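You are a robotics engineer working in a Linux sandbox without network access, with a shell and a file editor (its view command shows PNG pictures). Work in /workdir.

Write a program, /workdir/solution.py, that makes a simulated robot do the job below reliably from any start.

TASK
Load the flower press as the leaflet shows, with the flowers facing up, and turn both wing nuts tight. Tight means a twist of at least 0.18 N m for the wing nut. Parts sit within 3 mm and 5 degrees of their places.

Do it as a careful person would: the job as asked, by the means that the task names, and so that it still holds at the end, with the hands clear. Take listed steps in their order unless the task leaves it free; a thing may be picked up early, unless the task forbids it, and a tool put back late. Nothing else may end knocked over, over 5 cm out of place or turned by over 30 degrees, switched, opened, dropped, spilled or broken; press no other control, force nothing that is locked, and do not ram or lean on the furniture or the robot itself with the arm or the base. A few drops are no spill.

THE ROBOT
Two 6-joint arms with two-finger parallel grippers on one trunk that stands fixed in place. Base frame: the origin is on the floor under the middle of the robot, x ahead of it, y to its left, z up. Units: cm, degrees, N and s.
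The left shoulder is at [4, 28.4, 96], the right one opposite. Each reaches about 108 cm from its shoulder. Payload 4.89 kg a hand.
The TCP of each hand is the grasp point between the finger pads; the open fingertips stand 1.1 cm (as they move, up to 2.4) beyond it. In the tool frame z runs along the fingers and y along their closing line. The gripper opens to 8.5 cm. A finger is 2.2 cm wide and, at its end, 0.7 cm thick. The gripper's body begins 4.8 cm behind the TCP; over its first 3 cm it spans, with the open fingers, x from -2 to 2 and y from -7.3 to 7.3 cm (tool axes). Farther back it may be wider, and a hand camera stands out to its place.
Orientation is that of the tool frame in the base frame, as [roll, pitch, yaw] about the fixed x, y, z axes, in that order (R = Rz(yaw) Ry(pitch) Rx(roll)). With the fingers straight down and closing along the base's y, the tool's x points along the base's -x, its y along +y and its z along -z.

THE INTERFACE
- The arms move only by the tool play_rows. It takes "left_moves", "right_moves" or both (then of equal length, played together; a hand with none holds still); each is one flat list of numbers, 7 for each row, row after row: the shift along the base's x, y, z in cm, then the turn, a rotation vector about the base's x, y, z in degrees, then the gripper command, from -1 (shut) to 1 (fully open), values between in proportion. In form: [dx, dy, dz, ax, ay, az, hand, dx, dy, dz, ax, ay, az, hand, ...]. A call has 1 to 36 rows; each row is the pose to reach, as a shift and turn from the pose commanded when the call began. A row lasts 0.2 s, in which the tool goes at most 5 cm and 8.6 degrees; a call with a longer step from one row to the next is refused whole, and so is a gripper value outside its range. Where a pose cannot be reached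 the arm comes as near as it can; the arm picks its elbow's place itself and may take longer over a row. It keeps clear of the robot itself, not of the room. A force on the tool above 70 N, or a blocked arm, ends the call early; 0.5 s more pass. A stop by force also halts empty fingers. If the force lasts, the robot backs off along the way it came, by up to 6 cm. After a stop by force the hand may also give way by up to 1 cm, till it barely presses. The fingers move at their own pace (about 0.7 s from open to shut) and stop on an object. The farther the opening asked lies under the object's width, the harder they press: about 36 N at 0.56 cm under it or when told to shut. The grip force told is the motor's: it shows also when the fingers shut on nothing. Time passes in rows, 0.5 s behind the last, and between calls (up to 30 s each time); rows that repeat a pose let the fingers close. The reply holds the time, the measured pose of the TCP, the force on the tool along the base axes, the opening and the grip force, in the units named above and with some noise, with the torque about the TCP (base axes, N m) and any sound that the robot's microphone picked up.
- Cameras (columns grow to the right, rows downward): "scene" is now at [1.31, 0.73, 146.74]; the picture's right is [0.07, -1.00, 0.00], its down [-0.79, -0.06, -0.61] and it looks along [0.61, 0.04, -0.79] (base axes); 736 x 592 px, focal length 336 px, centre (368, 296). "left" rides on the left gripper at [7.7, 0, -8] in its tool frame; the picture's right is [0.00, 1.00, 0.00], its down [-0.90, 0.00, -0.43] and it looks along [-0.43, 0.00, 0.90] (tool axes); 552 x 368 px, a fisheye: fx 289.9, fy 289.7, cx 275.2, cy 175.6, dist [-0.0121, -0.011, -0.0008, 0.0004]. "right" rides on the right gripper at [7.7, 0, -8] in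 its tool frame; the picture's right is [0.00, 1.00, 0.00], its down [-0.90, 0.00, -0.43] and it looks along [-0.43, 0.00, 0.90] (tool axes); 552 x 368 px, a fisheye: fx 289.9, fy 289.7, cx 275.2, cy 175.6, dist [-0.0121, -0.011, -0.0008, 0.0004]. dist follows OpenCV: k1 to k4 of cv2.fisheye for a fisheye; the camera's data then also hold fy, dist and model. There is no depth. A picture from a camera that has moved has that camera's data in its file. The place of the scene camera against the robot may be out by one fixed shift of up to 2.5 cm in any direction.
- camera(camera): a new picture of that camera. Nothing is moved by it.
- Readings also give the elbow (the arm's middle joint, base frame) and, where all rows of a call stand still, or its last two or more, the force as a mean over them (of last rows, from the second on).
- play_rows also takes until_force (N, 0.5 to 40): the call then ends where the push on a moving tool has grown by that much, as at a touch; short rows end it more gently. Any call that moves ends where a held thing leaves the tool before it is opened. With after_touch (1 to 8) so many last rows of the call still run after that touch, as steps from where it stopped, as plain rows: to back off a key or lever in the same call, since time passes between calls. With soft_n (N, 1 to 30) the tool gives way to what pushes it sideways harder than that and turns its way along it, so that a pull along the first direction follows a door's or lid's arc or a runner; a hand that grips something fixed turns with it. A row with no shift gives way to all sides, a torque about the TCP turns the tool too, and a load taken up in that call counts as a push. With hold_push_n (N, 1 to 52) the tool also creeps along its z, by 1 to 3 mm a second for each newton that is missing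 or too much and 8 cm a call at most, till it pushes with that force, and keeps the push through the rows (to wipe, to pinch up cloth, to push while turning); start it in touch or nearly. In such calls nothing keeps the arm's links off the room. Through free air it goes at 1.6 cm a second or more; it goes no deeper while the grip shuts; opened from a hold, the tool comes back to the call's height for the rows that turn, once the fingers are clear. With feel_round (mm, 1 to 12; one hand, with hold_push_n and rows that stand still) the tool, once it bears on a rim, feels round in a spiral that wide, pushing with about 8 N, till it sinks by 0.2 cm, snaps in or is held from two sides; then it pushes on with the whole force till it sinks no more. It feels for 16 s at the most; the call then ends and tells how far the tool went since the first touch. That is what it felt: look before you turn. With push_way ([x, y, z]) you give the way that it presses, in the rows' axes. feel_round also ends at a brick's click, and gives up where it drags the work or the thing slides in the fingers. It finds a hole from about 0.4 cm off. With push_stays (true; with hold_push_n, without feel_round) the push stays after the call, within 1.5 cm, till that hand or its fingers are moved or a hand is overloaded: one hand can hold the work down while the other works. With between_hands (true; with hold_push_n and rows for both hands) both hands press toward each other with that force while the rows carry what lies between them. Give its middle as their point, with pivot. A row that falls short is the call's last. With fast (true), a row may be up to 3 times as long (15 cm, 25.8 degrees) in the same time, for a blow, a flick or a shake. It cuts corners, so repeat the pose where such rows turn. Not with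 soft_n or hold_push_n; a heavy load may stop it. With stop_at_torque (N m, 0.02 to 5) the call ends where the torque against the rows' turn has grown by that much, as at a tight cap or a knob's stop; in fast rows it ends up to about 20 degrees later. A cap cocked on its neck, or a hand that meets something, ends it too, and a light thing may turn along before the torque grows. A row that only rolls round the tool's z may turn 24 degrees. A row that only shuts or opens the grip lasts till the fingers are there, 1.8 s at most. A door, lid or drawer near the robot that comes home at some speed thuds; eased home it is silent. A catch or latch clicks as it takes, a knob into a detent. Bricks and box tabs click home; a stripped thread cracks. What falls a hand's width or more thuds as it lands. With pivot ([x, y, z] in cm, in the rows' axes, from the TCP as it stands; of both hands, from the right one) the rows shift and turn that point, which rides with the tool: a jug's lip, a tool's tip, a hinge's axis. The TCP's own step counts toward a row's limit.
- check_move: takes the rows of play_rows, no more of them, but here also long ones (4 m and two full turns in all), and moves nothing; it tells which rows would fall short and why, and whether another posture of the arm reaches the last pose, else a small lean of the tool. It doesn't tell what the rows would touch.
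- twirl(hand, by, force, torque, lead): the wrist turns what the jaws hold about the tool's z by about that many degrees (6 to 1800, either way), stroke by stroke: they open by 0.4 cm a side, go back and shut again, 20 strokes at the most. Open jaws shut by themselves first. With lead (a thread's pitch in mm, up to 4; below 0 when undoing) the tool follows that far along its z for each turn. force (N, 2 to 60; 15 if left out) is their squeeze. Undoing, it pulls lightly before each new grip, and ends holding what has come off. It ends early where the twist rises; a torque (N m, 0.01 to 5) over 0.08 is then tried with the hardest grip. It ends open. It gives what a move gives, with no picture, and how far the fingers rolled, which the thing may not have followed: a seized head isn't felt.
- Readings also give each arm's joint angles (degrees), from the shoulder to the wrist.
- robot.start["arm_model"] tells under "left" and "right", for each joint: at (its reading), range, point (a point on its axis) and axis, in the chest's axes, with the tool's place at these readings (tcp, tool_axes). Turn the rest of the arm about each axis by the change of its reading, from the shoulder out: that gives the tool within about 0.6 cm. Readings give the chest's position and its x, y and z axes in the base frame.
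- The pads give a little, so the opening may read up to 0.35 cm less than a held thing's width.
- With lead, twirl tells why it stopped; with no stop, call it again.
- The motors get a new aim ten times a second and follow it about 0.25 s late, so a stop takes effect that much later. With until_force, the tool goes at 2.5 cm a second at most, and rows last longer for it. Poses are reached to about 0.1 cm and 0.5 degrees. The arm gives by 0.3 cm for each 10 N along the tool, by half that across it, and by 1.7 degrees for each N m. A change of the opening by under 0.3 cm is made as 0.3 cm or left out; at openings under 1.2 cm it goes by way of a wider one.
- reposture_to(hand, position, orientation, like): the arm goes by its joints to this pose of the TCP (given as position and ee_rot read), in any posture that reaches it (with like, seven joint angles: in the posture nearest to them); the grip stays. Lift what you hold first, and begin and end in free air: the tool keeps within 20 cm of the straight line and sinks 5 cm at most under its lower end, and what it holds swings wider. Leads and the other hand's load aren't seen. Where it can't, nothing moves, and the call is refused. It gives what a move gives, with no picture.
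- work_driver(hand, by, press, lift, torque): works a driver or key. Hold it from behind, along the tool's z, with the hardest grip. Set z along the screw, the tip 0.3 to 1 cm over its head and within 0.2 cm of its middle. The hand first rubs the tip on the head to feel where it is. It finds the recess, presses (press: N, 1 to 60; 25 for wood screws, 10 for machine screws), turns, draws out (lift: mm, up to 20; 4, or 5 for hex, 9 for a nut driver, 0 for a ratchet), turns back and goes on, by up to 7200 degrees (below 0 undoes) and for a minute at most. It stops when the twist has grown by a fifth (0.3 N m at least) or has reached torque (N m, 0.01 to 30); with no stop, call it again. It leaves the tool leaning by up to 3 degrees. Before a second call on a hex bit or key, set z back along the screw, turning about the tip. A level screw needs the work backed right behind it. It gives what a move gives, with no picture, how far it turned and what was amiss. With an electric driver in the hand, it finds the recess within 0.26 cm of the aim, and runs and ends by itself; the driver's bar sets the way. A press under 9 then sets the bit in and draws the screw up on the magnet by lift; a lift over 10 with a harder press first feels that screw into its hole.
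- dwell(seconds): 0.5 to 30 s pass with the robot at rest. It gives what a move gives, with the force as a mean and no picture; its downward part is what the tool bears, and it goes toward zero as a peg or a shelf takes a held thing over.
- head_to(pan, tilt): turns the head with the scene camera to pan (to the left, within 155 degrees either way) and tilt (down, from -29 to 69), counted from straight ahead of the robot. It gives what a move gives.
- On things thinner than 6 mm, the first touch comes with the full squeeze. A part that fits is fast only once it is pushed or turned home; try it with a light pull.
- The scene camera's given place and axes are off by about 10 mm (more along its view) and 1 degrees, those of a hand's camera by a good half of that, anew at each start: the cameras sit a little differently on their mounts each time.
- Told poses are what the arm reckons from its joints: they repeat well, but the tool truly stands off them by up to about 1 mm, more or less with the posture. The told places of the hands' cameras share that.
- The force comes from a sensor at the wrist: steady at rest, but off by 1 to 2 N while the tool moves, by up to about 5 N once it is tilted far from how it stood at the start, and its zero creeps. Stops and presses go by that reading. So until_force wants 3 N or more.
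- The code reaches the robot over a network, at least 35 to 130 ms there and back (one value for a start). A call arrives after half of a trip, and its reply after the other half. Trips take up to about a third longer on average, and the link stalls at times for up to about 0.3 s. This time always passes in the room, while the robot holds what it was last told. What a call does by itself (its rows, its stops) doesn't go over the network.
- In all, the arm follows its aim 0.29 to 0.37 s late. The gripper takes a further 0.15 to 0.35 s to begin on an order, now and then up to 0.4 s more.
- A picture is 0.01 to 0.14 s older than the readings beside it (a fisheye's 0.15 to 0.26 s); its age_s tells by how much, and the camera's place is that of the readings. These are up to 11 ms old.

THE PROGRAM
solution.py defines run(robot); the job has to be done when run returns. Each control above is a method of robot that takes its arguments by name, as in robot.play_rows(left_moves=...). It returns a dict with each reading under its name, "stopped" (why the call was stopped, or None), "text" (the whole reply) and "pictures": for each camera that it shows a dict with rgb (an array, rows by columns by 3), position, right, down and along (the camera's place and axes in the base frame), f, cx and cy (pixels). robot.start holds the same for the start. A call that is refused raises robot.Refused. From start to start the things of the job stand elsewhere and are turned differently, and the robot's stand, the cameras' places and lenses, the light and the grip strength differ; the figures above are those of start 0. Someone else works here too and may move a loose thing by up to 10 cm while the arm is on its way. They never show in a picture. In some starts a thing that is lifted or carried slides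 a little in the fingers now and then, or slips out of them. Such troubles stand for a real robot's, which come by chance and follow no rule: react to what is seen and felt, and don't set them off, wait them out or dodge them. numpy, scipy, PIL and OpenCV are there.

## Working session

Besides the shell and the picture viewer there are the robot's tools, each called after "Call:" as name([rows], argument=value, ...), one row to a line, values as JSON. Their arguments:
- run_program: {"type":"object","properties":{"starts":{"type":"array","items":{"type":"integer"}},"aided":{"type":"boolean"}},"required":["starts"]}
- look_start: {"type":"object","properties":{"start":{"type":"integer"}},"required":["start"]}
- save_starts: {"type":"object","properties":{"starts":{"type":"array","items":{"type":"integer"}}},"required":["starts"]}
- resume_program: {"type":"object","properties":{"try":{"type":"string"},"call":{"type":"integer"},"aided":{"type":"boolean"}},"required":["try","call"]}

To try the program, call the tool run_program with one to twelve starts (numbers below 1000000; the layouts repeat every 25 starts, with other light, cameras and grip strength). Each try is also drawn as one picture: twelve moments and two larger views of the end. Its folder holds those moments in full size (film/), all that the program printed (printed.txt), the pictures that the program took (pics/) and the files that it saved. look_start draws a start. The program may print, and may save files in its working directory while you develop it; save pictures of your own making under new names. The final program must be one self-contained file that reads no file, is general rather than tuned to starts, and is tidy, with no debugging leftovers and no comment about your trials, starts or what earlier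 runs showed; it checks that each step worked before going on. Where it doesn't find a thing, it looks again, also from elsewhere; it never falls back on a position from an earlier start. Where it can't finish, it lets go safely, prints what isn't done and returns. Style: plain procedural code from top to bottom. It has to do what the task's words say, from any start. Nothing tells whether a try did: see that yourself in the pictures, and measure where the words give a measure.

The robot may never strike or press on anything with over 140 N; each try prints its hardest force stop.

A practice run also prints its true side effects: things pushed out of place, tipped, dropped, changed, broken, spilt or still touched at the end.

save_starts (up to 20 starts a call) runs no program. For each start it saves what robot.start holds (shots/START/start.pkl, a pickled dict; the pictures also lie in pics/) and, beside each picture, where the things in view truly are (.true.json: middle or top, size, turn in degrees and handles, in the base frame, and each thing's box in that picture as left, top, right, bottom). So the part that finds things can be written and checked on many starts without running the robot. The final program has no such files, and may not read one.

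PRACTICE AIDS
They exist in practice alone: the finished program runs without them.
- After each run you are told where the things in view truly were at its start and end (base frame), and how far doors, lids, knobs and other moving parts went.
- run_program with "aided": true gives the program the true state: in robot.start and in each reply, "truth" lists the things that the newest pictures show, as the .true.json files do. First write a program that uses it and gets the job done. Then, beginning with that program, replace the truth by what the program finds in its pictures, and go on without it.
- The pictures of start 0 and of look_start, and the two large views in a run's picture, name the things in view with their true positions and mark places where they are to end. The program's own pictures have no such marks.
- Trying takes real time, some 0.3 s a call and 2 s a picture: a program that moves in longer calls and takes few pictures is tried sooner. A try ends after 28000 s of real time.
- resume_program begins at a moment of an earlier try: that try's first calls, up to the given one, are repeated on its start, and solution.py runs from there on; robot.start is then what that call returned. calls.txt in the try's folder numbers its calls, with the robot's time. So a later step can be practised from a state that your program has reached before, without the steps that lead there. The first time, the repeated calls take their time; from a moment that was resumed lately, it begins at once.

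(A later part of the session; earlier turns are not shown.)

```bash
cd /workdir; cat src/f_grip.py src/g_layers.py src/h_washers.py
```

```text
# ---------------------------------------------------------------- taking and placing

def holding(hand, width, tolerance=0.3):
    return abs(opening(hand) - width) < tolerance and W.reply[hand + "_gripper_force"] > 4


def underside(thing):
    return carried(thing.pose, shape_of(thing.kind))[:, 2].min()


def grip_cost(hand, thing, grasp, spread, rise=7.0):
    """How hard a grasp is for the arm, how tight for the open fingers, and whether it has failed before."""
    cost = strain_at(hand, grasp, rise)
    if np.isinf(cost):
        return cost
    standing = [(pose, half) for pose, half in things_on_board(but=thing)
                if pose[2, 3] + np.abs(pose[2, :3]) @ half > underside(thing) + 0.3]
    points = np.vstack([carried(grasp @ shift(-Z * back), fingers(spread)) for back in (0, 1.5, 3)])
    room = gaps(points, standing).min() if standing else 1.0
    failed = sum(norm(place(grasp) - place(one)) < 1 and norm(turn_of(inv(one) @ grasp)) < 12 for one in W.missed)
    return cost + 3 * failed + 3 * max(0, 0.7 - room) if room > 0.15 else np.inf


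def take(hand, thing, grasp, spread, width, approach=Z):
    """Comes in on a thing along a direction, grips it, checks that it is there and lifts it."""
    W.spread = spread
    W.missed.append(grasp)
    travel(hand, shift(approach * 3) @ grasp, spread)
    settle(hand, shift(approach * 2) @ grasp)
    if move(hand, grasp, step=0.3, until_force=4):
        if norm(place(measured(hand)) - place(grasp)) > 0.7:
            raise Trouble(f"the fingers met something on the way to the {thing.kind}")
        move(hand, shift(approach * (0.04 + tip(width) - tip(spread))) @ W.aim[hand])
    set_opening(hand, max(0.0, width - 0.8))
    if not holding(hand, width):
        raise Trouble(f"the fingers did not get hold of the {thing.kind}")
    W.missed.pop()
    short = place(inv(measured(hand)) @ grasp) * (1, 0, 1)
    thing.grip, thing.width, W.held = shift(short) @ inv(grasp) @ thing.pose, width, thing
    forget(thing)
    lift(hand, 3)
    if not holding(hand, width):
        raise Trouble(f"the {thing.kind} has slipped out")


def let_go(hand, retreat=Z * 4):
    """Opens the hand and draws it back; what it held is a loose part again."""
    if W.held is not None:
        W.held.pose = measured(hand) @ W.held.grip
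        W.loose.append(W.held)
        W.held = None
        survey_obstacles()
    set_opening(hand, max(W.spread, W.width[hand]))
    move(hand, shift(retreat) @ W.aim[hand])


def lower_onto(hand, goal, floor):
    """Lowers the held thing to its goal, or till the fingertips are just over the floor beside it."""
    pose = goal @ inv(W.held.grip)
    lowest = carried(pose, fingers(opening(hand)))[:, 2].min()
    if move(hand, shift(Z * max(0.03, floor + 0.12 - lowest)) @ pose, step=0.3, until_force=8):
        lift(hand, 0.1)


def free_places(kind, attitudes, but=None):
    """Clear places on the board for a part in the given attitudes, cheap where they are near the press's front."""
    wanted = np.array([np.clip(carried(inv(W.board), place(W.base))[0], -8, 8), -8, 0])
    spots = carried(W.board, list(product(np.arange(-33, 34, 3), np.arange(-12, 13, 3), [0])))
    clear = gaps(spots, things_on_board(but))
    places = []
    for spot, room in zip(spots[clear > 3.5], clear[clear > 3.5]):
        cost = norm(carried(inv(W.board), spot) - wanted) / 12 + max(0, 7 - room) / 3
        places += [(cost, shift(spot - Z * carried(attitude, shape_of(kind))[:, 2].min()) @ attitude)
                   for attitude in attitudes]
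    return sorted(places, key=lambda option: option[0])


def best_place(hand, thing, grip, places, spread):
    """The cheapest of the places that the hand can bring a thing to with a grip; a nut has to be taken up there again."""
    best = np.inf, None
    for cost, pose in places:
        there = SimpleNamespace(kind=thing.kind, pose=pose)
        if cost < best[0]:
            cost += grip_cost(hand, there, pose @ inv(grip), spread, 5)
        if cost < best[0] and thing.kind == "nut":
            there.pose = level(place(pose), yaw_of(pose)) if tilt_of(pose) < 45 else pose
            cost += cheapest(hub_grasps(there) if tilt_of(pose) < 45 else wing_grasps(there))[0] / 2
        best = cheapest([best, (cost, pose)])
    return best


def empty_racks():
    return [rack @ twist(Z * way) for rack, way in product(W.racks, (0, 180))
            if all(norm(place(rack) - place(card.pose)) > 7.5 for card in loose(*ORDER))]


def set_down(hand, goal=None, retreat=Z * 4):
    """Puts the held thing down at a goal, else a layer on an empty rack and a small part on a free place."""
    thing = W.held
    if goal is None:
        attitudes = [twist(Z * yaw) @ axes(measured(hand) @ thing.grip) for yaw in range(0, 360, 30)]
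        places = [(0, rack) for rack in empty_racks()] if thing.kind in ORDER else free_places(thing.kind, attitudes)
        _, goal = best_place(hand, thing, thing.grip, places, W.spread)
        if goal is None:
            raise Trouble(f"there is no place to put the {thing.kind} down")
    travel(hand, shift(Z * 2) @ goal @ inv(thing.grip))
    settle(hand, shift(Z * 1.2) @ goal @ inv(thing.grip))
    lower_onto(hand, goal, W.top)
    let_go(hand, retreat)


# ---------------------------------------------------------------- aiming at the press

def measure_base(hand, view):
    """Updates the base's pose from a picture; if it has been moved, finds it and says so."""
    pose, share = fit_base(view, W.base)
    moved = share < 0.85 or norm(place(pose) - place(W.base)) > 0.5
    for height in (22, 26, 32, 38)[:4 * (share < 0.85)]:
        view = look_at(hand, place(W.base), height, swing_and_yaw(W.aim[hand])[1] + 3 * height + np.arange(0, 360, 45))
        pose = base_in(view, place(W.base), height - 8)
        if pose is not None:
            break
    if pose is None:
        raise Trouble("the press is not in sight")
    W.base = level((*place(pose)[:2], W.top), yaw_of(pose) + 180 * (pose[:3, 0] @ W.base[:3, 0] < 0))
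    survey_obstacles()
    return moved


def sight_base(hand):
    """Measures the base from close above, across its length so that a held layer leaves its ends in sight."""
    for _ in range(3):
        yaws = sorted(yaw_of(W.base) + np.array([90, -90]), key=lambda yaw: -cosd(yaw - swing_and_yaw(W.aim[hand])[1]))
        view = look_at(hand, place(W.base) + Z * BASE[2], 17, yaws, ahead=8)
        if not measure_base(hand, view):
            return view
    raise Trouble("the press does not stay in its place")


def check_grip(view):
    """Measures where the held thing sits now; it may have slid or swung between the pads."""
    thing = W.held
    pads = Z * (tip(thing.width) - 0.3)
    guesses = [view.tool @ shift(pads + X * slide) @ twist(Y * pitch) @ shift(-pads) @ thing.grip for pitch, slide in
               ((0, 0), (5, 0), (-5, 0), (0, 0.5), (0, -0.5), (11, 0), (-11, 0), (18, 0), (-18, 0))]
    if thing.kind == "nut":
        pose, share = nut_in_hand(view, guesses[0])
    elif thing.kind == "washer":
        pose, share = best_fit([view], guesses, washer_outline, (0.5, 0.05, 0.05, 0.05, 3, 0.01),
                               reaches=(0.3, 0.2, 0.1), needed=16)
    else:
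        pose, share = best_fit([view], guesses, card_outline(thing.kind), (0.5, 0.2, 0.3, 0.1, 4, 1),
                               reaches=(0.4, 0.25, 0.12))
    if share < 0.6:
        raise Trouble(f"the held {thing.kind} can't be made out")
    thing.grip = inv(view.tool) @ pose


def line_up(hand, seat):
    """Brings the held thing to a pose given in the base's frame, after a fresh look at both."""
    check_grip(sight_base(hand))
    over = W.base @ seat @ inv(W.held.grip)
    travel(hand, shift(Z * 1.5) @ over)
    settle(hand, over)


def tries_round(step):
    """Offsets to try one after the other: none, twice, then rings around."""
    return np.vstack([np.zeros((2, 3)), step * ring(4)[[0, 2, 1, 3]], 1.8 * step * ring(8)[1::2]])


# ---------------------------------------------------------------- the layers

CARD_SPREAD = 7.2


def card_grip(card, yaw, tilt=0.0, lean=0.0, offset=0.0):
    """The tool's pose in a layer's frame for a grip across its width."""
    room = card.pose[2, 3] - W.top - 0.12 - 1.1 * abs(sind(tilt)) - 3.4 * abs(sind(lean))
    depth = max(min(0.75 - size_of(card.kind)[2], room), min(0.0, room))
    return level(-Z * depth, yaw) @ shift(X * (offset - 1.0)) @ down(0, tilt, lean) @ shift(-Z * tip(BLOTTER[1]))


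def plan_direct(card):
    """The best way to carry a layer straight onto the bolts: cost, hand, grip and the way round."""
    best = np.inf, None, None, None
    tilts = (0, -8, 8, -16, 16) if card.pose[2, 3] - W.top > 0.6 else (0,)
    for offset, tilt, hand, yaw in product((0, -2.5, 2.5), tilts, HANDS, (0, 180)):
        grip = card_grip(card, yaw, tilt, 0, offset)
        cost = abs(tilt) / 6 + abs(offset) + 0.3 * (hand != W.worker)
        if cost < best[0]:
            cost += grip_cost(hand, card, card.pose @ grip, CARD_SPREAD)
            for way in (0, 180):
                there = strain_at(hand, W.base @ level(Z * stack_height(), way) @ grip, 9)
                best = cheapest([best, (cost + there + (way != W.way), hand, grip, way)])
    return best


def plan_staging(card):
    """The best way to bring a far layer to an empty rack first: cost, hand, grip and that rack."""
    racks = [(plan_direct(SimpleNamespace(kind=card.kind, pose=rack))[0], rack) for rack in empty_racks()]
    best = np.inf, None, None, None
    for lean, offset, tilt, hand, yaw in product((0, -5, 5), (0, -3, -5, 4, 7), (0, -10, 10, -20, 20, -27), HANDS, (0, 180)):
        grip = card_grip(card, yaw, tilt, lean, offset)
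        cost = 4 + abs(tilt) / 12 + abs(lean) / 3 + abs(offset) / 4
        cost += grip_cost(hand, card, card.pose @ grip, CARD_SPREAD, 4) if cost < best[0] else np.inf
        for onward, rack in racks:
            if cost + onward < best[0]:
                best = cheapest([best, (cost + onward + strain_at(hand, rack @ grip), hand, grip, rack)])
    return best


def note_card(card, pose):
    """Takes over a measured pose, keeping the layer's way round."""
    pose = pose @ twist(Z * 180 * (pose[:3, 0] @ card.pose[:3, 0] < 0))
    card.pose, card.lost = pose if tilt_of(pose) > 2.5 else level(place(pose), yaw_of(pose)), False
    survey_obstacles()


def spot_card(card, view, centre, radius):
    """Looks through a picture for a layer, wherever it may lie; True if it is there."""
    others = [place(one.pose) for one in loose(card.kind) if one is not card]
    for height in (1.4, 0.4, 2.7, 4.0, 5.5):
        for found in cards_in(view, centre * (1, 1, 0) + Z * (W.top + height), radius):
            stacked = W.stack[-1:] == [card.kind] and norm(place(found.pose) - place(W.base) - Z * (stack_height() - 0.4)) < 0.6
            if found.kind == card.kind and not stacked and all(norm(place(found.pose) - at) > 3 for at in others):
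                note_card(card, found.pose)
                return True
    return False


def search_card(card):
    """Looks for a layer that is not where it was, first nearby and then all over the board."""
    for target in [place(card.pose)] * 2 + list(carried(W.board, list(product((0, -24, 24), (-6, 6), [0])))):
        hand = nearer_hand(target)
        with suppress(Trouble):
            if spot_card(card, look_at(hand, target, 30, yaws_from(hand) + 60, FULL_OPEN), target, 22):
                return
    raise Trouble(f"the {card.kind} layer is not in sight")


def sight_card(hand, card, grasp):
    """Measures a layer from close above; True if it lies where it was thought to."""
    before = card.pose
    yaws = swing_and_yaw(grasp)[1] + np.array([0, 30, -30, 180, 90, -90])
    view = look_at(hand, place(card.pose), 19, yaws, FULL_OPEN, ahead=22)
    guesses = [card.pose @ shift(aside) for aside in tries_round(0.7)[1:6]]
    pose, share = best_fit([view], guesses, card_outline(card.kind), (2, 2, 0.5, 0.5, 2, 5))
    if share > 0.85 and kind_of(view, pose, size_of(card.kind)) == card.kind:
        note_card(card, pose)
        return norm(place(card.pose) - place(before)) < 1.5
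    card.lost = not spot_card(card, view, place(card.pose), 12)
    return False


def thread_card(hand, way):
    """Puts the held layer's holes over the bolts and lets it down onto the stack."""
    for aside in tries_round(0.13)[:6]:
        line_up(hand, level(aside + Z * (BOLT_TOP + 0.5), way))
        grip, over = W.held.grip, W.aim[hand]
        if not lift(hand, -1.5, step=0.1, until_force=10):
            check_grip(look(hand))
            if abs(turn_of(inv(grip) @ W.held.grip)[1]) < 2.5:
                W.held.grip = grip
                lower_onto(hand, shift(Z * (stack_height() - BOLT_TOP - 0.5)) @ over @ grip, W.top + stack_height())
                W.spread = 6.8
                let_go(hand, Z * 6)
                return
        move(hand, shift(Z * 3) @ over, step=1.0)
    raise Trouble("the layer's holes miss the bolts")


def confirm_card(hand, card, way):
    """Checks from above that the layer lies flat on the stack, and counts it as loaded."""
    seat = level(Z * stack_height(), way)
    view = look_at(hand, place(W.base @ seat), 19, None, FULL_OPEN, ahead=22)
    W.stack.append(card.kind)
    try:
        if measure_base(hand, view):
            view = look_at(hand, place(W.base @ seat), 19, None, FULL_OPEN, ahead=22)
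        pose, share = fit([view], W.base @ seat, card_outline(card.kind), (1, 1, 0.5, 0.5, 2, 3), (0.25, 0.2, 0.12))
        off = inv(W.base @ seat) @ pose
        if share < 0.6 or norm(place(off)[:2]) > 0.35 or abs(off[2, 3]) > 0.5 or tilt_of(off) > 2.5:
            raise Trouble(f"the {card.kind} layer does not lie on the stack")
    except Trouble:
        W.stack.pop()
        raise
    W.way = way
    forget(card)


def load_layer(kind):
    """One go at bringing a layer of a kind onto the stack; False if it only got nearer."""
    for card in loose(kind):
        if card.lost:
            search_card(card)
    plans = [(*plan_direct(card), card, True) for card in loose(kind)]
    if cheapest(plans)[0] > 4:
        plans += [(*plan_staging(card), card, False) for card in loose(kind)]
    cost, hand, grip, goal, card, direct = cheapest(plans)
    if np.isinf(cost):
        card.lost = True
        raise Trouble(f"the {kind} layer is out of reach")
    if not sight_card(hand, card, card.pose @ grip):
        return False
    take(hand, card, card.pose @ grip, CARD_SPREAD, BLOTTER[1])
    if direct:
        thread_card(hand, goal)
        confirm_card(hand, card, goal)
    else:
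        set_down(hand, goal)
    return direct


# ---------------------------------------------------------------- the washers

WASHER_SPREAD = 3.2


def note_small(view, centre):
    """Adds the washers and nuts that a picture shows around a point, unless they are known or already fitted."""
    for kind, spots_in, fitted in (("washer", washer_spots, W.washers), ("nut", nut_spots, W.nuts)):
        for spot in spots_in(view, centre * (1, 1, 0) + Z * (W.top + 0.7), 24):
            x, y, _ = carried(inv(W.board), spot)
            taken = [bolt(side, BOLT_TOP) for side in fitted] + [place(one.pose) for one in loose(kind)]
            sight = (spot - place(view.pose)) / norm(spot - place(view.pose))
            if (abs(x) < BOARD[0] / 2 + 8 and -BOARD[1] / 2 - 8 < y < BOARD[1] / 2 + 3
                    and all(norm(np.cross(point - spot, sight)) > 2.5 for point in taken)):
                W.loose.append(SimpleNamespace(kind=kind, pose=shift(spot - Z * size_of(kind)[2] / 2), lost=False))
    survey_obstacles()


def find_small(kind):
    """A loose washer or nut; looks over the board, from more and more sides, till one is in sight."""
    def doubts(thing):
        return sum(norm((place(thing.pose) - dud)[:2]) < 2 for dud in W.duds)

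    targets = [place(thing.pose) for thing in loose(kind) if thing.lost]
    W.loose = [thing for thing in W.loose if not (thing.lost and thing.kind == kind)]
    targets += list(carried(W.board, [(14, -8, 0), (-14, -8, 0), (0, 10, 0), (28, 8, 0), (-28, 8, 0), (28, -12, 0), (-28, -12, 0)]))
    for target in targets:
        if any(doubts(thing) < 2 for thing in loose(kind)):
            break
        hand = nearer_hand(target)
        with suppress(Trouble):
            note_small(look_at(hand, target, 28, yaws_from(hand) + 45, FULL_OPEN), target)
    if not loose(kind):
        raise Trouble(f"no loose {kind} is in sight")
    return min(loose(kind), key=lambda thing: 100 * doubts(thing) + norm(place(thing.pose) - place(W.aim[W.worker])))


def give_up_on(thing):
    """A thing is not at its place: it has to be searched for."""
    W.duds.append(place(thing.pose))
    thing.lost = True
    return False


def sight_washer(hand, washer, yaw):
    """Measures a washer from two sides; False if it is not near its place."""
    views = look_round(hand, place(washer.pose), yaw, (90, 0))
    guesses = [washer.pose]
    centre = pinpoint(views, washer_spots, place(washer.pose))
    guesses += [] if centre is None else [shift(centre)]
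    pose, share = best_fit(views, guesses, washer_outline, (1, 1, 1, 4, 4, 0.01), reaches=(0.4, 0.25, 0.12))
    if share < 0.7:
        return give_up_on(washer)
    washer.pose = pose if tilt_of(pose) > 8 else shift(place(pose))
    survey_obstacles()
    return True


def washer_grip(tilt):
    """The tool's pose in a washer's frame for a grip across it; tilted fingers take it with their lower corner."""
    return down(0, tilt) @ shift((0.6 * np.sign(tilt), 0, 0.42 - tip(WASHER[0])))


def plan_washer(washer, side):
    """The best way to bring a washer onto a bolt: cost, hand, the grip's heading and tilt, the heading at the bolt."""
    best = np.inf, None, None, None, None
    seat = W.base @ shift((side * BOLT_X, 0, stack_height()))
    for tilt, hand in product((0, -14, 14, -26, 26), HANDS):
        cost = abs(tilt) / 5 + 0.3 * (hand != W.worker)
        if cost < best[0]:
            here = cheapest((grip_cost(hand, washer, washer.pose @ twist(Z * yaw) @ washer_grip(tilt), WASHER_SPREAD, 4)
                             + wrist_cost(hand, washer.pose @ twist(Z * yaw) @ washer_grip(tilt)), yaw)
                            for yaw in range(0, 360, 20))
            there = cheapest((strain_at(hand, seat @ twist(Z * yaw) @ washer_grip(tilt)) + abs(cosd(yaw)), yaw)
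                             for yaw in range(0, 360, 30))
            best = cheapest([best, (cost + here[0] + there[0], hand, here[1], tilt, there[1])])
    return best


def wrist_cost(hand, pose):
    """Prefers the middle of the wrist's range."""
    found = posture(hand, pose)
    return np.inf if found is None else abs(found[0][5]) / 300


def thread_washer(hand, side, yaw):
    """Lets the held washer down over a bolt."""
    for aside in tries_round(0.16):
        line_up(hand, level(aside + (side * BOLT_X, 0, BOLT_TOP + 0.5), yaw))
        tips = carried(W.aim[hand], fingers(WASHER[0]))[:, 2].min()
        lift(hand, W.top + stack_height() + 0.12 - tips, step=0.1, until_force=7)
        if (measured(hand) @ W.held.grip)[2, 3] < W.top + BOLT_TOP - 0.3:
            let_go(hand)
            return
        lift(hand, 2.5, step=1.0)
    raise Trouble("the washer misses the bolt")


def fit_washer(side):
    """One go at putting a washer on a bolt; False if it has to be tried again."""
    washer = find_small("washer")
    cost, hand, yaw, _, _ = plan_washer(washer, side)
    if np.isinf(cost):
        hand, yaw = nearer_hand(place(washer.pose)), 0
    if not sight_washer(hand, washer, yaw):
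        return False
    if not on_bolt(washer, side):
        cost, hand, yaw, tilt, yaw_there = plan_washer(washer, side)
        if np.isinf(cost):
            raise Trouble("the washer is out of reach")
        washer.pose = washer.pose @ twist(Z * yaw)
        grasp = washer.pose @ washer_grip(tilt)
        take(hand, washer, grasp, WASHER_SPREAD, WASHER[0])
        if 0.5 < washer.pose[2, 3] - W.top < 1.2:
            W.pegs.append(place(washer.pose) * (1, 1, 0) + Z * W.top)
        thread_washer(hand, side, yaw_there)
        washer.pose = shift(bolt(side, stack_height()))
        if not sight_washer(hand, washer, swing_and_yaw(W.aim[hand])[1] - 90) or not on_bolt(washer, side):
            return False
    W.washers.append(side)
    forget(washer)
    return True


def on_bolt(washer, side):
    off = place(washer.pose) - bolt(side, stack_height())
    return norm(off[:2]) < 0.4 and abs(off[2]) < 0.3 and tilt_of(washer.pose) < 8
```

```bash
cd /workdir; cat src/i_nuts.py src/z_run.py src/dev.py; cat resume.py dry.py
```

```text
# ---------------------------------------------------------------- the wing nuts

WING_SPREAD, HUB_SPREAD, CLEAR_OF_WINGS = 2.0, 3.0, 4.8


def sight_nut(hand, nut):
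    """Measures how a nut stands or lies from three sides; False if it is not near its place."""
    near = carried(nut.pose, Z * 0.8)
    views = look_round(hand, near, yaw_ahead(hand, near), (-110, 110, 0))
    centre = pinpoint(views, nut_spots, near)
    if centre is None:
        return give_up_on(nut)
    pose, share = nut_pose(views, centre)
    if share < 0.6:
        return give_up_on(nut)
    nut.pose = pose
    if abs(underside(nut) - W.top) < 0.3:
        nut.pose = shift(Z * (W.top - underside(nut))) @ pose
    survey_obstacles()
    return True


def nut_in_hand(view, guess):
    """The held nut's pose and how well it matches; it can only have slid along the pads."""
    windows = nut_windows([view], carried(guess, Z * 0.8))
    slides = [shift(view.tool[:3, 0] * slide) @ guess for slide in np.arange(-0.8, 0.81, 0.04)]
    return max(((pose, nut_overlap(windows, pose)) for pose in slides), key=lambda found: found[1])


def wing_frame(wing):
    """A frame in the middle of a wing, with x toward its tip and z into its face; the nut's y is up."""
    along, across = np.array([0.447 * wing, 0, 0.894]), np.array([0.894 * wing, 0, -0.447])
    frame = shift(1.7 * along + 0.615 * across)
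    frame[:3, :3] = np.array([along, np.cross(-Y, along), -Y]).T
    return frame


def over_floor(grasp, floor):
    """The grasp drawn back along the fingers as far as keeps their tips off the floor, and how far that is."""
    lowest = min(carried(grasp, fingers(width))[:, 2].min() for width in (WING_WIDTH, WING_SPREAD))
    back = max(0.0, (floor + 0.06 - lowest) / -grasp[2, 2])
    return grasp @ shift(-Z * back), back


def wing_grasps(nut):
    """Grasps of a lying nut by a wing's edges, slanted so that it can be stood up: cost, hand and grasp."""
    plans = [(np.inf, None, None)]
    for slant, wing in product((20, 25, 15), SIDES):
        corner = nut.pose @ wing_frame(wing) @ shift((-0.6, 0, 0.25))
        grasp, back = over_floor(corner @ twist(-Y * slant) @ shift((1.1, 0, -tip(WING_WIDTH))), underside(nut))
        cost = abs(slant - 20) / 5 + 3 * back
        plans += [(cost + grip_cost(hand, nut, grasp, WING_SPREAD), hand, grasp) for hand in HANDS if back < 0.5]
    return plans


def hub_grasp(nut, yaw, tilt=0.0):
    """The tool's pose for a grip from above on two flats of a standing nut's hub."""
    return nut.pose @ shift(Z * (0.28 + abs(sind(tilt)))) @ down(yaw, tilt) @ shift(-Z * tip(HUB_FLATS))


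def hub_grasps(nut):
    """Grasps of a standing nut's hub beside the wings: cost, hand and the heading against the wings."""
    return [(grip_cost(hand, nut, hub_grasp(nut, yaw), HUB_SPREAD) + wrist_cost(hand, hub_grasp(nut, yaw)), hand, yaw)
            for hand, yaw in product(HANDS, (-22.5, 22.5, 157.5, 202.5))]


def plan_standing(nut):
    """The best way to take a lying nut and set it on its hub: cost, hand, grasp and goal."""
    best = np.inf, None, None, None
    places = free_places("nut", [twist(Z * yaw) @ twist(X * 22) for yaw in range(0, 360, 30)], but=nut)
    for cost, hand, grasp in sorted(wing_grasps(nut), key=lambda plan: plan[0]):
        cost += hand != W.worker
        if cost < best[0] - 0.5:
            there, goal = best_place(hand, nut, inv(grasp) @ nut.pose, places, WING_SPREAD)
            best = cheapest([best, (cost + there, hand, grasp, goal)])
    return best


def plan_shifting(nut):
    """The best way to take a nut from above, to bring it to a freer place: cost, hand, grasp, opening, width."""
    plans = []
    for hand, wing, yaw, tilt in product(HANDS, SIDES, (0, 180), (0, -12, 12)):
        if tilt_of(nut.pose) < 15:
            grasp, spread, width = hub_grasp(nut, yaw + 22.5 * wing, tilt), HUB_SPREAD, HUB_FLATS
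        else:
            middle = nut.pose @ wing_frame(wing)
            grasp = level(place(middle), yaw_of(middle)) @ shift((0.6, 0, -0.45)) @ down(yaw, tilt) @ shift(-Z * tip(WING_WIDTH))
            grasp, spread, width = over_floor(grasp, underside(nut))[0], WING_SPREAD, WING_WIDTH
            grasp = grasp if middle[2, 3] > carried(grasp, Z * tip(WING_WIDTH))[2] else None
        if grasp is not None:
            cost = abs(tilt) / 6 + (hand != W.worker) + max(0, 1 + underside(nut) - carried(nut.pose, (1.3 * wing, 0, 1.2))[2])
            plans.append((cost + grip_cost(hand, nut, grasp, spread, 4), hand, grasp, spread, width))
    return cheapest(plans + [(np.inf,) + (None,) * 4])


def plan_turning(hand, side):
    """The easiest half turn, and a little more, for a hand over a bolt: cost and the heading at its end."""
    poses = [shift(bolt(side, BOLT_TOP + 2.6)) @ down(yaw) for yaw in range(0, 360, 10)]
    costs = np.array([strain_at(hand, pose) + wrist_cost(hand, pose) for pose in poses] * 2)
    wrists = [np.nan if posture(hand, pose) is None else posture(hand, pose)[0][5] for pose in poses] * 2
    return cheapest((costs[low:low + 21].max() if np.abs(np.diff(wrists[low:low + 21])).max() < 90 else np.inf, 10 * low)
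                    for low in range(36))


def plan_threading(nut, side):
    """The best way to bring a standing nut to a bolt: cost, hand and the grasp's heading against the wings."""
    there = {hand: plan_turning(hand, side)[0] + (hand != W.worker) for hand in HANDS}
    return cheapest((cost + there[hand], hand, yaw) for cost, hand, yaw in hub_grasps(nut))


def turn_about(hand, axis, angle, lead=0.0, **options):
    """Turns the hand about a vertical axis, sinking by the lead for each clockwise turn."""
    steps = np.linspace(0, angle, int(abs(angle) / (24 if "fast" in options else 8)) + 2)[1:]
    return play(hand, [shift(Z * lead * step / 360) @ about(axis, step) @ W.aim[hand] for step in steps], **options)


def upward_force(hand):
    play(hand, [W.aim[hand]], rest=2)
    return W.reply[hand + "_force"][2]


def ease_off(hand):
    """Lets the arm stand where it is without pushing or pulling."""
    move(hand, shift(Z * (measured(hand)[2, 3] - W.aim[hand][2, 3])) @ W.aim[hand])


def thread_nut(hand, side, yaw):
    """Sets the held nut on a bolt and turns it till a light pull shows that the thread has caught."""
    low = plan_turning(hand, side)[1]
    for aside in tries_round(0.2):
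        line_up(hand, level(aside + (side * BOLT_X, 0, BOLT_TOP + 0.5), low + 185 - yaw - yaw_of(W.base)))
        free = upward_force(hand)
        if lift(hand, -1.1, step=0.1, until_force=4):
            axis = place(measured(hand) @ W.held.grip)
            turn_about(hand, axis, -185, hold_push_n=5)
            ease_off(hand)
            lift(hand, 0.35, step=0.1)
            if upward_force(hand) < free - 1.8:
                lift(hand, -0.35, step=0.1)
                wings = yaw_of(measured(hand) @ W.held.grip) - yaw_of(W.base)
                W.nuts[side] = SimpleNamespace(hand=hand, wings=wings, turned=185.0)
                W.base = shift((axis - bolt(side, 0)) * (0.5, 0.5, 0)) @ W.base
                W.held, W.spread = None, CLEAR_OF_WINGS
                let_go(hand, Z * 2)
                survey_obstacles()
                return
        lift(hand, 2.5, step=1.0)
    raise Trouble("the nut's thread does not catch")


def start_nut(side):
    """One go at getting a nut onto a bolt's thread; False if it only got nearer."""
    nut = find_small("nut")
    hand = getattr(nut, "hand", None) or nearer_hand(place(nut.pose))
    if not sight_nut(hand, nut):
        return False
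    standing = tilt_of(nut.pose) < 15
    plan = plan_threading(nut, side) if standing else plan_standing(nut)
    shifting = plan[0] > 9
    plan = cheapest([plan, plan_shifting(nut)]) if shifting else plan
    if np.isinf(plan[0]):
        give_up_on(nut)
        raise Trouble("the nut is out of reach")
    nut.hand = plan[1]
    if nut.hand != hand:
        return False
    if len(plan) == 5:
        take(hand, nut, *plan[2:])
        set_down(hand)
    elif not standing:
        grasp, goal = plan[2:]
        take(hand, nut, grasp, WING_SPREAD, WING_WIDTH, approach=-grasp[:3, 2])
        set_down(hand, goal, retreat=Z * 0.7 - 2.5 * (goal @ inv(nut.grip))[:3, 2])
        nut.pose = shift(place(goal) * (1, 1, 0) + Z * W.top)
    else:
        take(hand, nut, hub_grasp(nut, plan[2]), HUB_SPREAD, HUB_FLATS)
        thread_nut(hand, side, plan[2])
        return True
    return False


def pinch_wings(side, low):
    """Grips a fitted nut by the faces of its wings, as far back as the turning range allows; gives the room to turn."""
    nut = W.nuts[side]
    room = 15 + (yaw_of(W.base) + nut.wings - low - 15) % 180
    hub = max(BOLT_TOP - 0.1 - PITCH * nut.turned / 360, stack_height() + WASHER[2]) + HUB_HEIGHT
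    pose = shift(bolt(side, hub + 0.2 + tip(WING_THICK))) @ down(low + room)
    if norm(place(pose) - place(W.aim[nut.hand])) > 3:
        travel(nut.hand, shift(Z * 3) @ pose, CLEAR_OF_WINGS)
        settle(nut.hand, shift(Z * 2) @ pose)
    else:
        turn_about(nut.hand, place(W.aim[nut.hand]), (low + room - swing_and_yaw(W.aim[nut.hand])[1] + 60) % 360 - 60, fast=True)
    if move(nut.hand, pose, step=0.4, until_force=6):
        raise Trouble("the fingers met something at the nut")
    free = W.reply[nut.hand + "_ft_torque"][2]
    set_opening(nut.hand, 0.0)
    if not holding(nut.hand, WING_THICK + 0.2, 0.35):
        raise Trouble("the fingers did not get hold of the wings")
    return room, free


def turn_nut(side, angle, **options):
    """Turns a pinched nut clockwise and keeps count; True if its twist ended that early."""
    nut = W.nuts[side]
    before = swing_and_yaw(measured(nut.hand))[1]
    try:
        return turn_about(nut.hand, place(W.aim[nut.hand]), -angle, PITCH, **options)
    finally:
        turned = (before - swing_and_yaw(measured(nut.hand))[1] + 60) % 360 - 60
        nut.wings, nut.turned = nut.wings - turned, nut.turned + turned


def run_down(side):
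    """Turns a nut down its thread, half a turn at a time, till it bears on its washer."""
    hand = W.nuts[side].hand
    low = plan_turning(hand, side)[1]
    for _ in range(18):
        room, _ = pinch_wings(side, low)
        stopped = turn_nut(side, room, stop_at_torque=0.1)
        set_opening(hand, CLEAR_OF_WINGS)
        if stopped:
            lift(hand, 4)
            return True
    raise Trouble("the nut does not come down on its washer")


def tighten(side):
    """Turns a nut in small steps, pressing the press down so that it can't turn along, till the twist is reached."""
    hand = W.nuts[side].hand
    sight_base(hand)
    low = plan_turning(hand, side)[1]
    for _ in range(6):
        room, free = pinch_wings(side, low)
        play(hand, [W.aim[hand]], rest=6, hold_push_n=20)
        twists = []
        while room > 0 and max(twists, default=0) < TIGHT and opening(hand) < 0.85:
            step = 5 if twists[-1:] > [0.12] or not twists else 8
            turn_nut(side, step, rest=4, hold_push_n=20)
            twists.append(W.reply[hand + "_ft_torque"][2] - free)
            room -= step
        ease_off(hand)
        set_opening(hand, CLEAR_OF_WINGS)
        if max(twists, default=0) > TIGHT * (0.75 if room > 0 else 1):
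            lift(hand, 4)
            return True
    raise Trouble("the nut does not get tight")


# ---------------------------------------------------------------- the job

def begin(robot):
    W.robot, W.reply = robot, robot.start
    W.arm = {hand: learn_arm(hand) for hand in HANDS}
    W.aim = {hand: measured(hand) for hand in HANDS}
    W.width = {hand: FULL_OPEN for hand in HANDS}
    W.mount = {hand: np.zeros(6) for hand in HANDS}
    W.worker, W.held, W.spread = "right", None, FULL_OPEN
    W.top, W.base, W.loose, W.racks, W.pegs = 75.0, None, [], [], []
    W.stack, W.way, W.washers, W.nuts = [], 0, [], {}
    W.missed, W.duds = [], []
    W.obstacles = [box(np.eye(4), (400, 400, W.top + 26))]


def recover():
    """After a step has gone wrong: puts down what is still held and takes the hand clear."""
    hand, thing = W.worker, W.held
    if thing is not None and holding(hand, thing.width):
        with suppress(Trouble):
            lift(hand, 4)
        with suppress(Trouble):
            set_down(hand)
    if W.held is not None:
        thing.lost = True
        thing.grip = inv(measured(hand)) @ level(place(measured(hand)) * (1, 1, 0) + Z * W.top, yaw_of(measured(hand) @ thing.grip))
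    with suppress(Trouble):
        ease_off(hand)
        let_go(hand)


def persist(step, argument, goes=14):
    """Repeats a step till it says that it is done."""
    reason = "it got no further"
    for _ in range(goes):
        try:
            if step(argument):
                return
        except Trouble as trouble:
            reason = str(trouble)
            print("Trying again:", reason)
            recover()
    raise Trouble(reason)


def run(robot):
    begin(robot)
    steps = [(f"loading layer {count} ({kind})", load_layer, kind) for count, kind in enumerate(ORDER, 1)]
    steps += [("fitting a washer", fit_washer, side) for side in SIDES]
    for side in SIDES:
        steps += [("starting a nut", start_nut, side), ("running a nut down", run_down, side)]
    steps += [("tightening a nut", tighten, side) for side in (1, -1, 1)]
    try:
        survey()
        while steps:
            persist(*steps[0][1:])
            steps.pop(0)
    except Trouble as trouble:
        print(f"Stopped: {trouble}. Not done: {', '.join(name for name, _, _ in steps)}.")
    for hand in HANDS:
        with suppress(Trouble):
            park(hand)


# ==== DEV HARNESS ====
import pickle, functools, time, copy
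D = SimpleNamespace(n=0, truth={}, ctx=[], calls=0, step=0, skip=0, last=99)
def _r(a, n=2): return np.round(np.asarray(a, float), n).tolist()
def _pose(p): return f"{_r(place(p))} y{yaw_of(p):.2f} t{tilt_of(p):.1f}"
def log(*a): print(f"[{D.calls} p{D.n}]", *a)
def state(): return {k: v for k, v in vars(W).items() if k not in ('robot', 'reply')}
class Spy:
    def __init__(s, robot): s.r = robot; s.start = robot.start; s.Refused = robot.Refused
    def __getattr__(s, name):
        def call(**kw):
            t0 = time.time(); r = getattr(s.r, name)(**kw); D.calls += 1
            open('trace.txt', 'a').write(f"{D.calls} {time.time() - t0:.1f}s {r.get('clock')} {'/'.join(D.ctx[-2:])} {[(k, len(v) // 7 if k.endswith('moves') else v) for k, v in kw.items()]} " + ' '.join(f"{r.get(W.worker + '_' + k)}" for k in ('position', 'ee_rot', 'force', 'ft_torque', 'gripper_width', 'gripper_force')) + f" {(r.get('stopped') or '')[:60]}\n")
            if 'truth' in r: D.truth = r['truth']
            if r.get('stopped') and 'asked' not in r['stopped']: log('STOP', r['stopped'][:160])
            for l in r.get('text', '').split('\n'):
                if 'out of reach' in l or 'sound' in l or 'heard' in l: log('NOTE', l[:200])
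            if name == 'camera':
                D.n += 1
                pickle.dump(dict(pic=r['pictures'][kw['camera']], hand=kw['camera'], reply={k: v for k, v in W.reply.items() if k not in ('pictures', 'truth')},
                                 truth=r.get('truth'), ctx=list(D.ctx), W=pickle.dumps(state())), open(f'p{D.n:03d}.pkl', 'wb'))
            return r
        return call
def near(name, p):
    c = [t for t in D.truth if name in t['name']]
    if not c: return 'no truth'
    t = min(c, key=lambda t: norm(np.array(t['centre']) - p)); return f"T{t['centre']} y{t['yaw']} t{t['tilt']}"
def wrap(name, show=None):
    f = globals().get(name)
    if f is None: return
    @functools.wraps(f)
    def g(*a, **k):
        D.ctx.append(name)
        try: r = f(*a, **k)
        finally: D.ctx.pop()
        if show:
            m = show(r, *a, **k)
            if m: log(name, m)
        return r
    globals()[name] = g
def tn(k): return {'plate': 'press plate', 'nut': 'wing nut'}.get(k, k)
wrap('survey', lambda r: f"{[(c.kind, _r(place(c.pose)[:2], 1)) for c in W.loose]} base {_pose(W.base)}")
wrap('calibrate', lambda r, h: f"{h} top {r:.2f} mount {_r(W.mount[h])}")
wrap('sight_card', lambda r, h, c, g: f"{h} {c.kind} {r} {_pose(c.pose)} {near(tn(c.kind), place(c.pose))}")
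wrap('search_card', lambda r, c: f"{c.kind} {_pose(c.pose)}")
wrap('fit_base', lambda r, v, p, *a: None if a else f"{_pose(r[0])} q{r[1]:.2f} {near('press base', place(p))}")
_cg = check_grip
def check_grip(v):
    g = W.held.grip; _cg(v); r = W.held.grip
    log('check_grip', f"{W.held.kind} d{_r(place(r) - place(g))} {_r(turn_of(r @ inv(g)), 1)} world {_pose(v.tool @ r)} {near(tn(W.held.kind), place(v.tool))}")
wrap('take', lambda r, h, t, *a, **k: f"{h} {t.kind} w{opening(h)} f{W.reply[h + '_gripper_force']} tilt {tilt_of(W.aim[h]):.0f} q{_r(W.reply[h + '_joint angles'], 0)}")
wrap('find_small', lambda r, k: f"{[(c.kind, _r(place(c.pose), 1)) for c in W.loose]}")
wrap('sight_washer', lambda r, h, c, y: f"{h} {r} {_pose(c.pose)} {near('washer', place(c.pose))}")
wrap('nut_pose', lambda r, v, c: f"{_pose(r[0])} mid{_r(carried(r[0], Z * .94))} roll {np.degrees(np.arcsin(r[0][2, 0])):.0f} q{r[1]:.2f} {near('wing nut', c)}")
wrap('nut_in_hand', lambda r, *a: f"q{r[1]:.2f}")
wrap('plan_standing', lambda r, n: f"{r[0]:.1f} {r[1]}" + ('' if r[3] is None else f" goal {_pose(r[3])}"))
wrap('plan_shifting', lambda r, n: f"{r[0]:.1f} {r[1]}")
wrap('plan_threading', lambda r, n, s: f"{r}")
wrap('upward_force', lambda r, h: f"{r} z{measured(h)[2, 3]:.2f} nut {_pose(measured(h) @ W.held.grip)}")
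wrap('thread_washer', lambda r, h, *a: f"done {near('washer', place(measured(h)))}")
wrap('turn_nut', lambda r, s, a, **k: f"{s} {r} turned {W.nuts[s].turned:.0f} T{W.reply[W.worker + '_ft_torque'][2]} w{opening(W.worker)} {_r(place(measured(W.worker)))}" + (f" {near('wing nut', bolt(s, 6))} {near('press base', bolt(s, 6))}" if D.truth else ''))
wrap('pinch_wings', lambda r, s, l: None if 'tighten' not in D.ctx else f"room {r[0]:.0f} free {r[1]}")
for _n in ('sight_base', 'thread_card', 'confirm_card', 'measure_base', 'sight_nut', 'thread_nut', 'set_down'): wrap(_n)
wrap('recover', lambda r: 'recovered')
for _n in ('load_layer', 'fit_washer', 'start_nut', 'run_down', 'tighten'): wrap(_n, lambda r, k: f"{k} -> {r} at {W.reply.get('clock')}")
_persist = persist
def persist(step, argument, **k):
    D.step += 1
    if D.step < D.skip: return
    pickle.dump(state(), open(f'w{D.step:02d}_{D.calls:04d}_{step.__name__}.pkl', 'wb'))
    _persist(step, argument, **k)
    if D.step >= D.last: raise Trouble('end of test')
_run = run
def run(robot):
    t0 = time.time()
    try: _run(Spy(robot))
    finally:
        log('real time', round(time.time() - t0), 'cpu', round(time.process_time()))
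"""resume.py RUN STEP [LAST] [extra.py]: builds solution.py that goes on from that step of that run."""
import sys,glob,base64,os,pickle
d=sorted(glob.glob(f'runs/{sys.argv[1]}*'))[0]; f=glob.glob(f'{d}/w{int(sys.argv[2]):02d}_*.pkl')[0]; calls=int(os.path.basename(f).split('_')[1])
last=int(sys.argv[3]) if len(sys.argv)>3 else 99
open('extra.py','w').write(f'''
import base64
D.skip, D.last, D.calls = {int(sys.argv[2])}, {last}, {calls}
def begin(robot):
    vars(W).update(pickle.loads(base64.b64decode({base64.b64encode(open(f,'rb').read())!r})))
    W.robot, W.reply = robot, robot.start
    survey_obstacles()
def survey(): pass
'''+(open(sys.argv[4]).read() if len(sys.argv)>4 else ''))
os.system('./build.sh extra.py'); print('try',os.path.basename(d),'call',calls)
"""Dry run: perfect kinematics, vision answers with the belief."""
import pickle,json,time,sys,os
exec(open('final.py').read())
class Fake:
    def __init__(s,st): s.start=st; s.rows=0; s.calls=0; s.state={k:v for k,v in st.items() if k!='pictures'}
    def play_rows(s,**kw):
        for h in HANDS:
            if h+'_moves' in kw:
                r=np.array(kw[h+'_moves']).reshape(-1,7); p=W.aim[h]; q=shift(place(p)+r[-1,:3])@twist(r[-1,3:6])@axes(p)
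                prev=np.zeros(7)
                for x in r:
                    assert norm(x[:3]-prev[:3])<=5.001*(3 if kw.get('fast') else 1),(x,prev)
                    a=norm(turn_of(twist(x[3:6])@twist(-prev[3:6]))); assert a<=8.601*(3 if kw.get('fast') else 1) or (a<=24 and norm(x[:3]-prev[:3])<.05),(a,x,prev); prev=x
                s.state[h+'_position']=place(q).tolist(); s.state[h+'_ee_rot']=Rotation.from_matrix(q[:3,:3]).as_euler('xyz',degrees=True).tolist()
                s.state[h+'_gripper_width']=(r[-1,6]+1)*4.25; s.rows+=len(r)
        s.calls+=1
        return dict(s.state,stopped=None,text='')
def layout(s):
    st=pickle.load(open(f'shots/{s}/start.pkl','rb')); th={}
    for c in ['scene','left','right']:
        for t in json.load(open(f'shots/{s}/pics/000_{c}.true.json'))['things']: th[(t['name'],tuple(t['centre']))]=t
    begin(Fake(st)); th=list(th.values())
    pl=[t for t in th if t['name']=='press plate'][0]; B=level((*pl['centre'][:2],75),pl['yaw'])@shift((-26.5,4.1,0))
    cards=[SimpleNamespace(kind=k,pose=B@shift((x,y,1)),merit=1) for k,x,y in [('plain',-26.5,-12.5),('pink',-26.5,-4.1),('plain',-26.5,4.3),('yellow',-26.5,12.7),('plate',26.5,-4.1),('blue',26.5,4.3),('plain',26.5,12.7)]]
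    b=[t for t in th if t['name']=='press base'][0]
    return th,B,cards,level((*b['centre'][:2],75),b['yaw'])
def replay(path, mount=None):
    s=pickle.load(open(path,'rb')); vars(W).update(pickle.loads(s['W'])); W.reply=s['reply']
    if mount is not None: W.mount[s['hand']]=np.array(mount)
    v=make_view(s['pic'],s['hand']); v.rgb=s['pic']['rgb']; v.truth=s['truth']; v.hand=s['hand']; v.ctx=s['ctx']; return v
```

```bash
cd /workdir; cat show.py; ls runs/027_start1 | head -20; grep -n "fit_base" runs/027_start1/printed.txt | cut -c1-170 | head -80
```

```text
import sys,pickle,cv2,numpy as np
# show.py run cols scale n...
run,cols,sc=sys.argv[1],int(sys.argv[2]),float(sys.argv[3]); ims=[]
import glob
d=sorted(glob.glob(f'runs/{run}*'))[0]
for n in sys.argv[4:]:
    s=pickle.load(open(f'{d}/p{int(n):03d}.pkl','rb')); im=s['pic']['rgb'][...,::-1].copy()
    im=cv2.resize(im,None,fx=sc,fy=sc,interpolation=cv2.INTER_CUBIC if sc>1 else cv2.INTER_AREA)
    cv2.putText(im,f"{n} {s['hand']} {'/'.join(s['ctx'][-2:])}",(4,14),0,0.45,(0,255,0),1); ims.append(im)
while len(ims)%cols: ims.append(np.zeros_like(ims[0]))
cv2.imwrite('m.png',np.vstack([np.hstack(ims[i:i+cols]) for i in range(0,len(ims),cols)]))
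calls.txt
film
film.png
p001.pkl
p002.pkl
p003.pkl
p004.pkl
p005.pkl
p006.pkl
p007.pkl
p008.pkl
p009.pkl
p010.pkl
p011.pkl
p012.pkl
p013.pkl
p014.pkl
p015.pkl
p016.pkl
p017.pkl
6:[52 p20] fit_base [67.61, 16.79, 74.9] y59.05 t0.0 q0.97 T[67.7, 16.6, 78.2] y-121.0 t0
8:[58 p21] fit_base [67.61, 16.78, 74.91] y59.07 t0.0 q0.94 T[67.7, 16.6, 78.2] y-121.0 t0
10:[64 p22] fit_base [67.62, 16.8, 74.89] y59.01 t0.0 q0.97 T[67.7, 16.6, 78.2] y-121.0 t0
12:[70 p23] fit_base [67.62, 16.8, 74.91] y59.07 t0.0 q0.94 T[67.7, 16.6, 78.2] y-121.0 t0
15:[81 p25] fit_base [67.63, 16.75, 74.93] y59.07 t0.0 q0.99 T[67.7, 16.6, 78.2] y-121.0 t0
19:[90 p27] fit_base [67.62, 16.77, 74.88] y59.06 t0.0 q0.96 T[67.7, 16.6, 78.2] y-121.0 t0
21:[99 p28] fit_base [67.59, 16.75, 74.88] y59.15 t0.0 q0.96 T[67.7, 16.6, 78.2] y-121.0 t0
24:[112 p30] fit_base [67.48, 16.62, 74.79] y59.05 t0.0 q0.88 T[67.7, 16.6, 78.2] y-121.0 t0
28:[124 p32] fit_base [67.66, 16.6, 75.0] y59.25 t0.0 q1.00 T[67.7, 16.6, 78.2] y-121.0 t0
31:[133 p34] fit_base [67.65, 16.56, 74.99] y59.23 t0.0 q0.97 T[67.7, 16.6, 78.2] y-121.0 t0
35:[143 p36] fit_base [67.64, 16.81, 74.89] y59.11 t0.0 q0.98 T[67.7, 16.6, 78.2] y-121.0 t0
37:[149 p37] fit_base [67.61, 16.75, 74.88] y59.08 t0.0 q0.91 T[67.7, 16.6, 78.2] y-121.0 t0
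40:[157 p39] fit_base [67.57, 16.71, 74.9] y59.18 t0.0 q0.93 T[67.6, 16.6, 78.2] y-121.0 t0
43:[168 p41] fit_base [67.58, 16.72, 74.92] y59.07 t0.0 q1.00 T[67.6, 16.6, 78.2] y-121.0 t0
47:[177 p43] fit_base [67.56, 16.79, 74.89] y59.11 t0.0 q1.00 T[67.6, 16.6, 78.2] y-121.0 t0
49:[183 p44] fit_base [67.56, 16.72, 74.89] y59.05 t0.0 q0.86 T[67.6, 16.6, 78.2] y-121.0 t0
52:[192 p46] fit_base [67.53, 16.72, 74.94] y59.08 t0.0 q0.97 T[67.6, 16.6, 78.2] y-121.0 t0
59:[214 p49] fit_base [67.57, 16.73, 74.87] y59.06 t0.0 q0.95 T[67.6, 16.6, 78.2] y-121.0 t0
62:[222 p51] fit_base [67.73, 16.7, 74.86] y57.97 t0.0 q0.74 T[67.6, 16.6, 78.2] y-121.0 t0
67:[250 p57] fit_base [67.55, 16.8, 74.9] y58.96 t0.0 q1.00 T[67.6, 16.6, 78.2] y-121.0 t0
69:[257 p58] fit_base [67.54, 16.8, 74.91] y59.00 t0.0 q0.98 T[67.6, 16.6, 78.2] y-121.0 t0
71:[263 p59] fit_base [67.56, 16.75, 74.88] y59.00 t0.0 q0.90 T[67.6, 16.6, 78.2] y-121.0 t0
73:[269 p60] fit_base [67.54, 16.75, 74.87] y58.99 t0.0 q0.80 T[67.6, 16.6, 78.2] y-121.0 t0
78:[297 p66] fit_base [67.57, 16.81, 74.9] y59.01 t0.0 q1.00 T[67.6, 16.6, 78.2] y-121.0 t0
80:[303 p67] fit_base [67.74, 16.66, 74.85] y58.37 t0.0 q0.64 T[67.6, 16.6, 78.2] y-121.0 t0
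85:[332 p73] fit_base [67.55, 16.8, 74.87] y59.02 t0.0 q0.98 T[67.6, 16.6, 78.2] y-121.0 t0
87:[339 p74] fit_base [67.58, 16.8, 74.88] y58.98 t0.0 q1.00 T[67.6, 16.6, 78.2] y-121.0 t0
89:[345 p75] fit_base [67.58, 16.8, 74.88] y59.01 t0.0 q1.00 T[67.6, 16.6, 78.2] y-121.0 t0
91:[351 p76] fit_base [67.72, 16.69, 74.84] y57.93 t0.0 q0.84 T[67.6, 16.6, 78.2] y-121.0 t0
96:[382 p82] fit_base [67.55, 16.79, 74.88] y59.02 t0.0 q1.00 T[67.6, 16.6, 78.2] y-121.0 t0
98:[388 p83] fit_base [67.74, 16.72, 74.87] y57.97 t0.0 q0.71 T[67.6, 16.6, 78.2] y-121.0 t0
103:[418 p89] fit_base [67.57, 16.8, 74.9] y59.00 t0.0 q0.98 T[67.6, 16.6, 78.2] y-121.0 t0
105:[424 p90] fit_base [67.56, 16.72, 74.86] y58.98 t0.0 q0.80 T[67.6, 16.6, 78.2] y-121.0 t0
110:[455 p96] fit_base [67.55, 16.76, 74.9] y59.00 t0.0 q1.00 T[67.6, 16.6, 78.2] y-121.0 t0
112:[462 p97] fit_base [67.58, 16.79, 74.9] y58.96 t0.0 q0.98 T[67.6, 16.6, 78.2] y-121.0 t0
114:[468 p98] fit_base [67.72, 16.71, 74.87] y58.09 t0.0 q0.71 T[67.6, 16.6, 78.2] y-121.0 t0
119:[497 p104] fit_base [67.57, 16.77, 74.91] y59.01 t0.0 q1.00 T[67.6, 16.6, 78.2] y-121.0 t0
121:[503 p105] fit_base [67.78, 16.66, 74.85] y58.82 t0.0 q0.68 T[67.6, 16.6, 78.2] y-121.0 t0
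126:[533 p111] fit_base [67.59, 16.79, 74.89] y58.98 t0.0 q1.00 T[67.6, 16.6, 78.2] y-121.0 t0
128:[541 p112] fit_base [67.57, 16.78, 74.89] y58.96 t0.0 q1.00 T[67.6, 16.6, 78.2] y-121.0 t0
130:[547 p113] fit_base [67.57, 16.8, 74.89] y58.99 t0.0 q1.00 T[67.6, 16.6, 78.2] y-121.0 t0
132:[554 p114] fit_base [67.59, 16.77, 74.91] y58.99 t0.0 q1.00 T[67.6, 16.6, 78.2] y-121.0 t0
135:[563 p116] fit_base [67.62, 16.74, 74.93] y58.91 t0.0 q1.00 T[67.6, 16.6, 78.2] y-121.0 t0
139:[573 p118] fit_base [67.65, 16.6, 74.99] y59.14 t0.0 q1.00 T[67.6, 16.6, 78.2] y-121.0 t0
142:[582 p120] fit_base [67.66, 16.59, 74.95] y59.07 t0.0 q1.00 T[67.6, 16.6, 78.2] y-121.0 t0
147:[595 p124] fit_base [67.68, 16.6, 75.01] y59.20 t0.0 q1.00 T[67.6, 16.6, 78.2] y-121.0 t0
149:[602 p125] fit_base [67.61, 16.58, 74.98] y59.27 t0.0 q0.95 T[67.6, 16.6, 78.2] y-121.0 t0
157:[638 p134] fit_base [67.66, 16.6, 75.0] y59.17 t0.0 q1.00 T[67.6, 16.6, 78.2] y-121.0 t0
159:[645 p135] fit_base [67.64, 16.57, 74.97] y59.17 t0.0 q0.89 T[67.6, 16.6, 78.2] y-121.0 t0
```

```bash
cd /workdir; python show.py 027_start1 2 1.5 51 60 83 98; ls -la m.png
```

```text
-rw-r--r-- 1 agent agent 2171608 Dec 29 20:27 m.png
```

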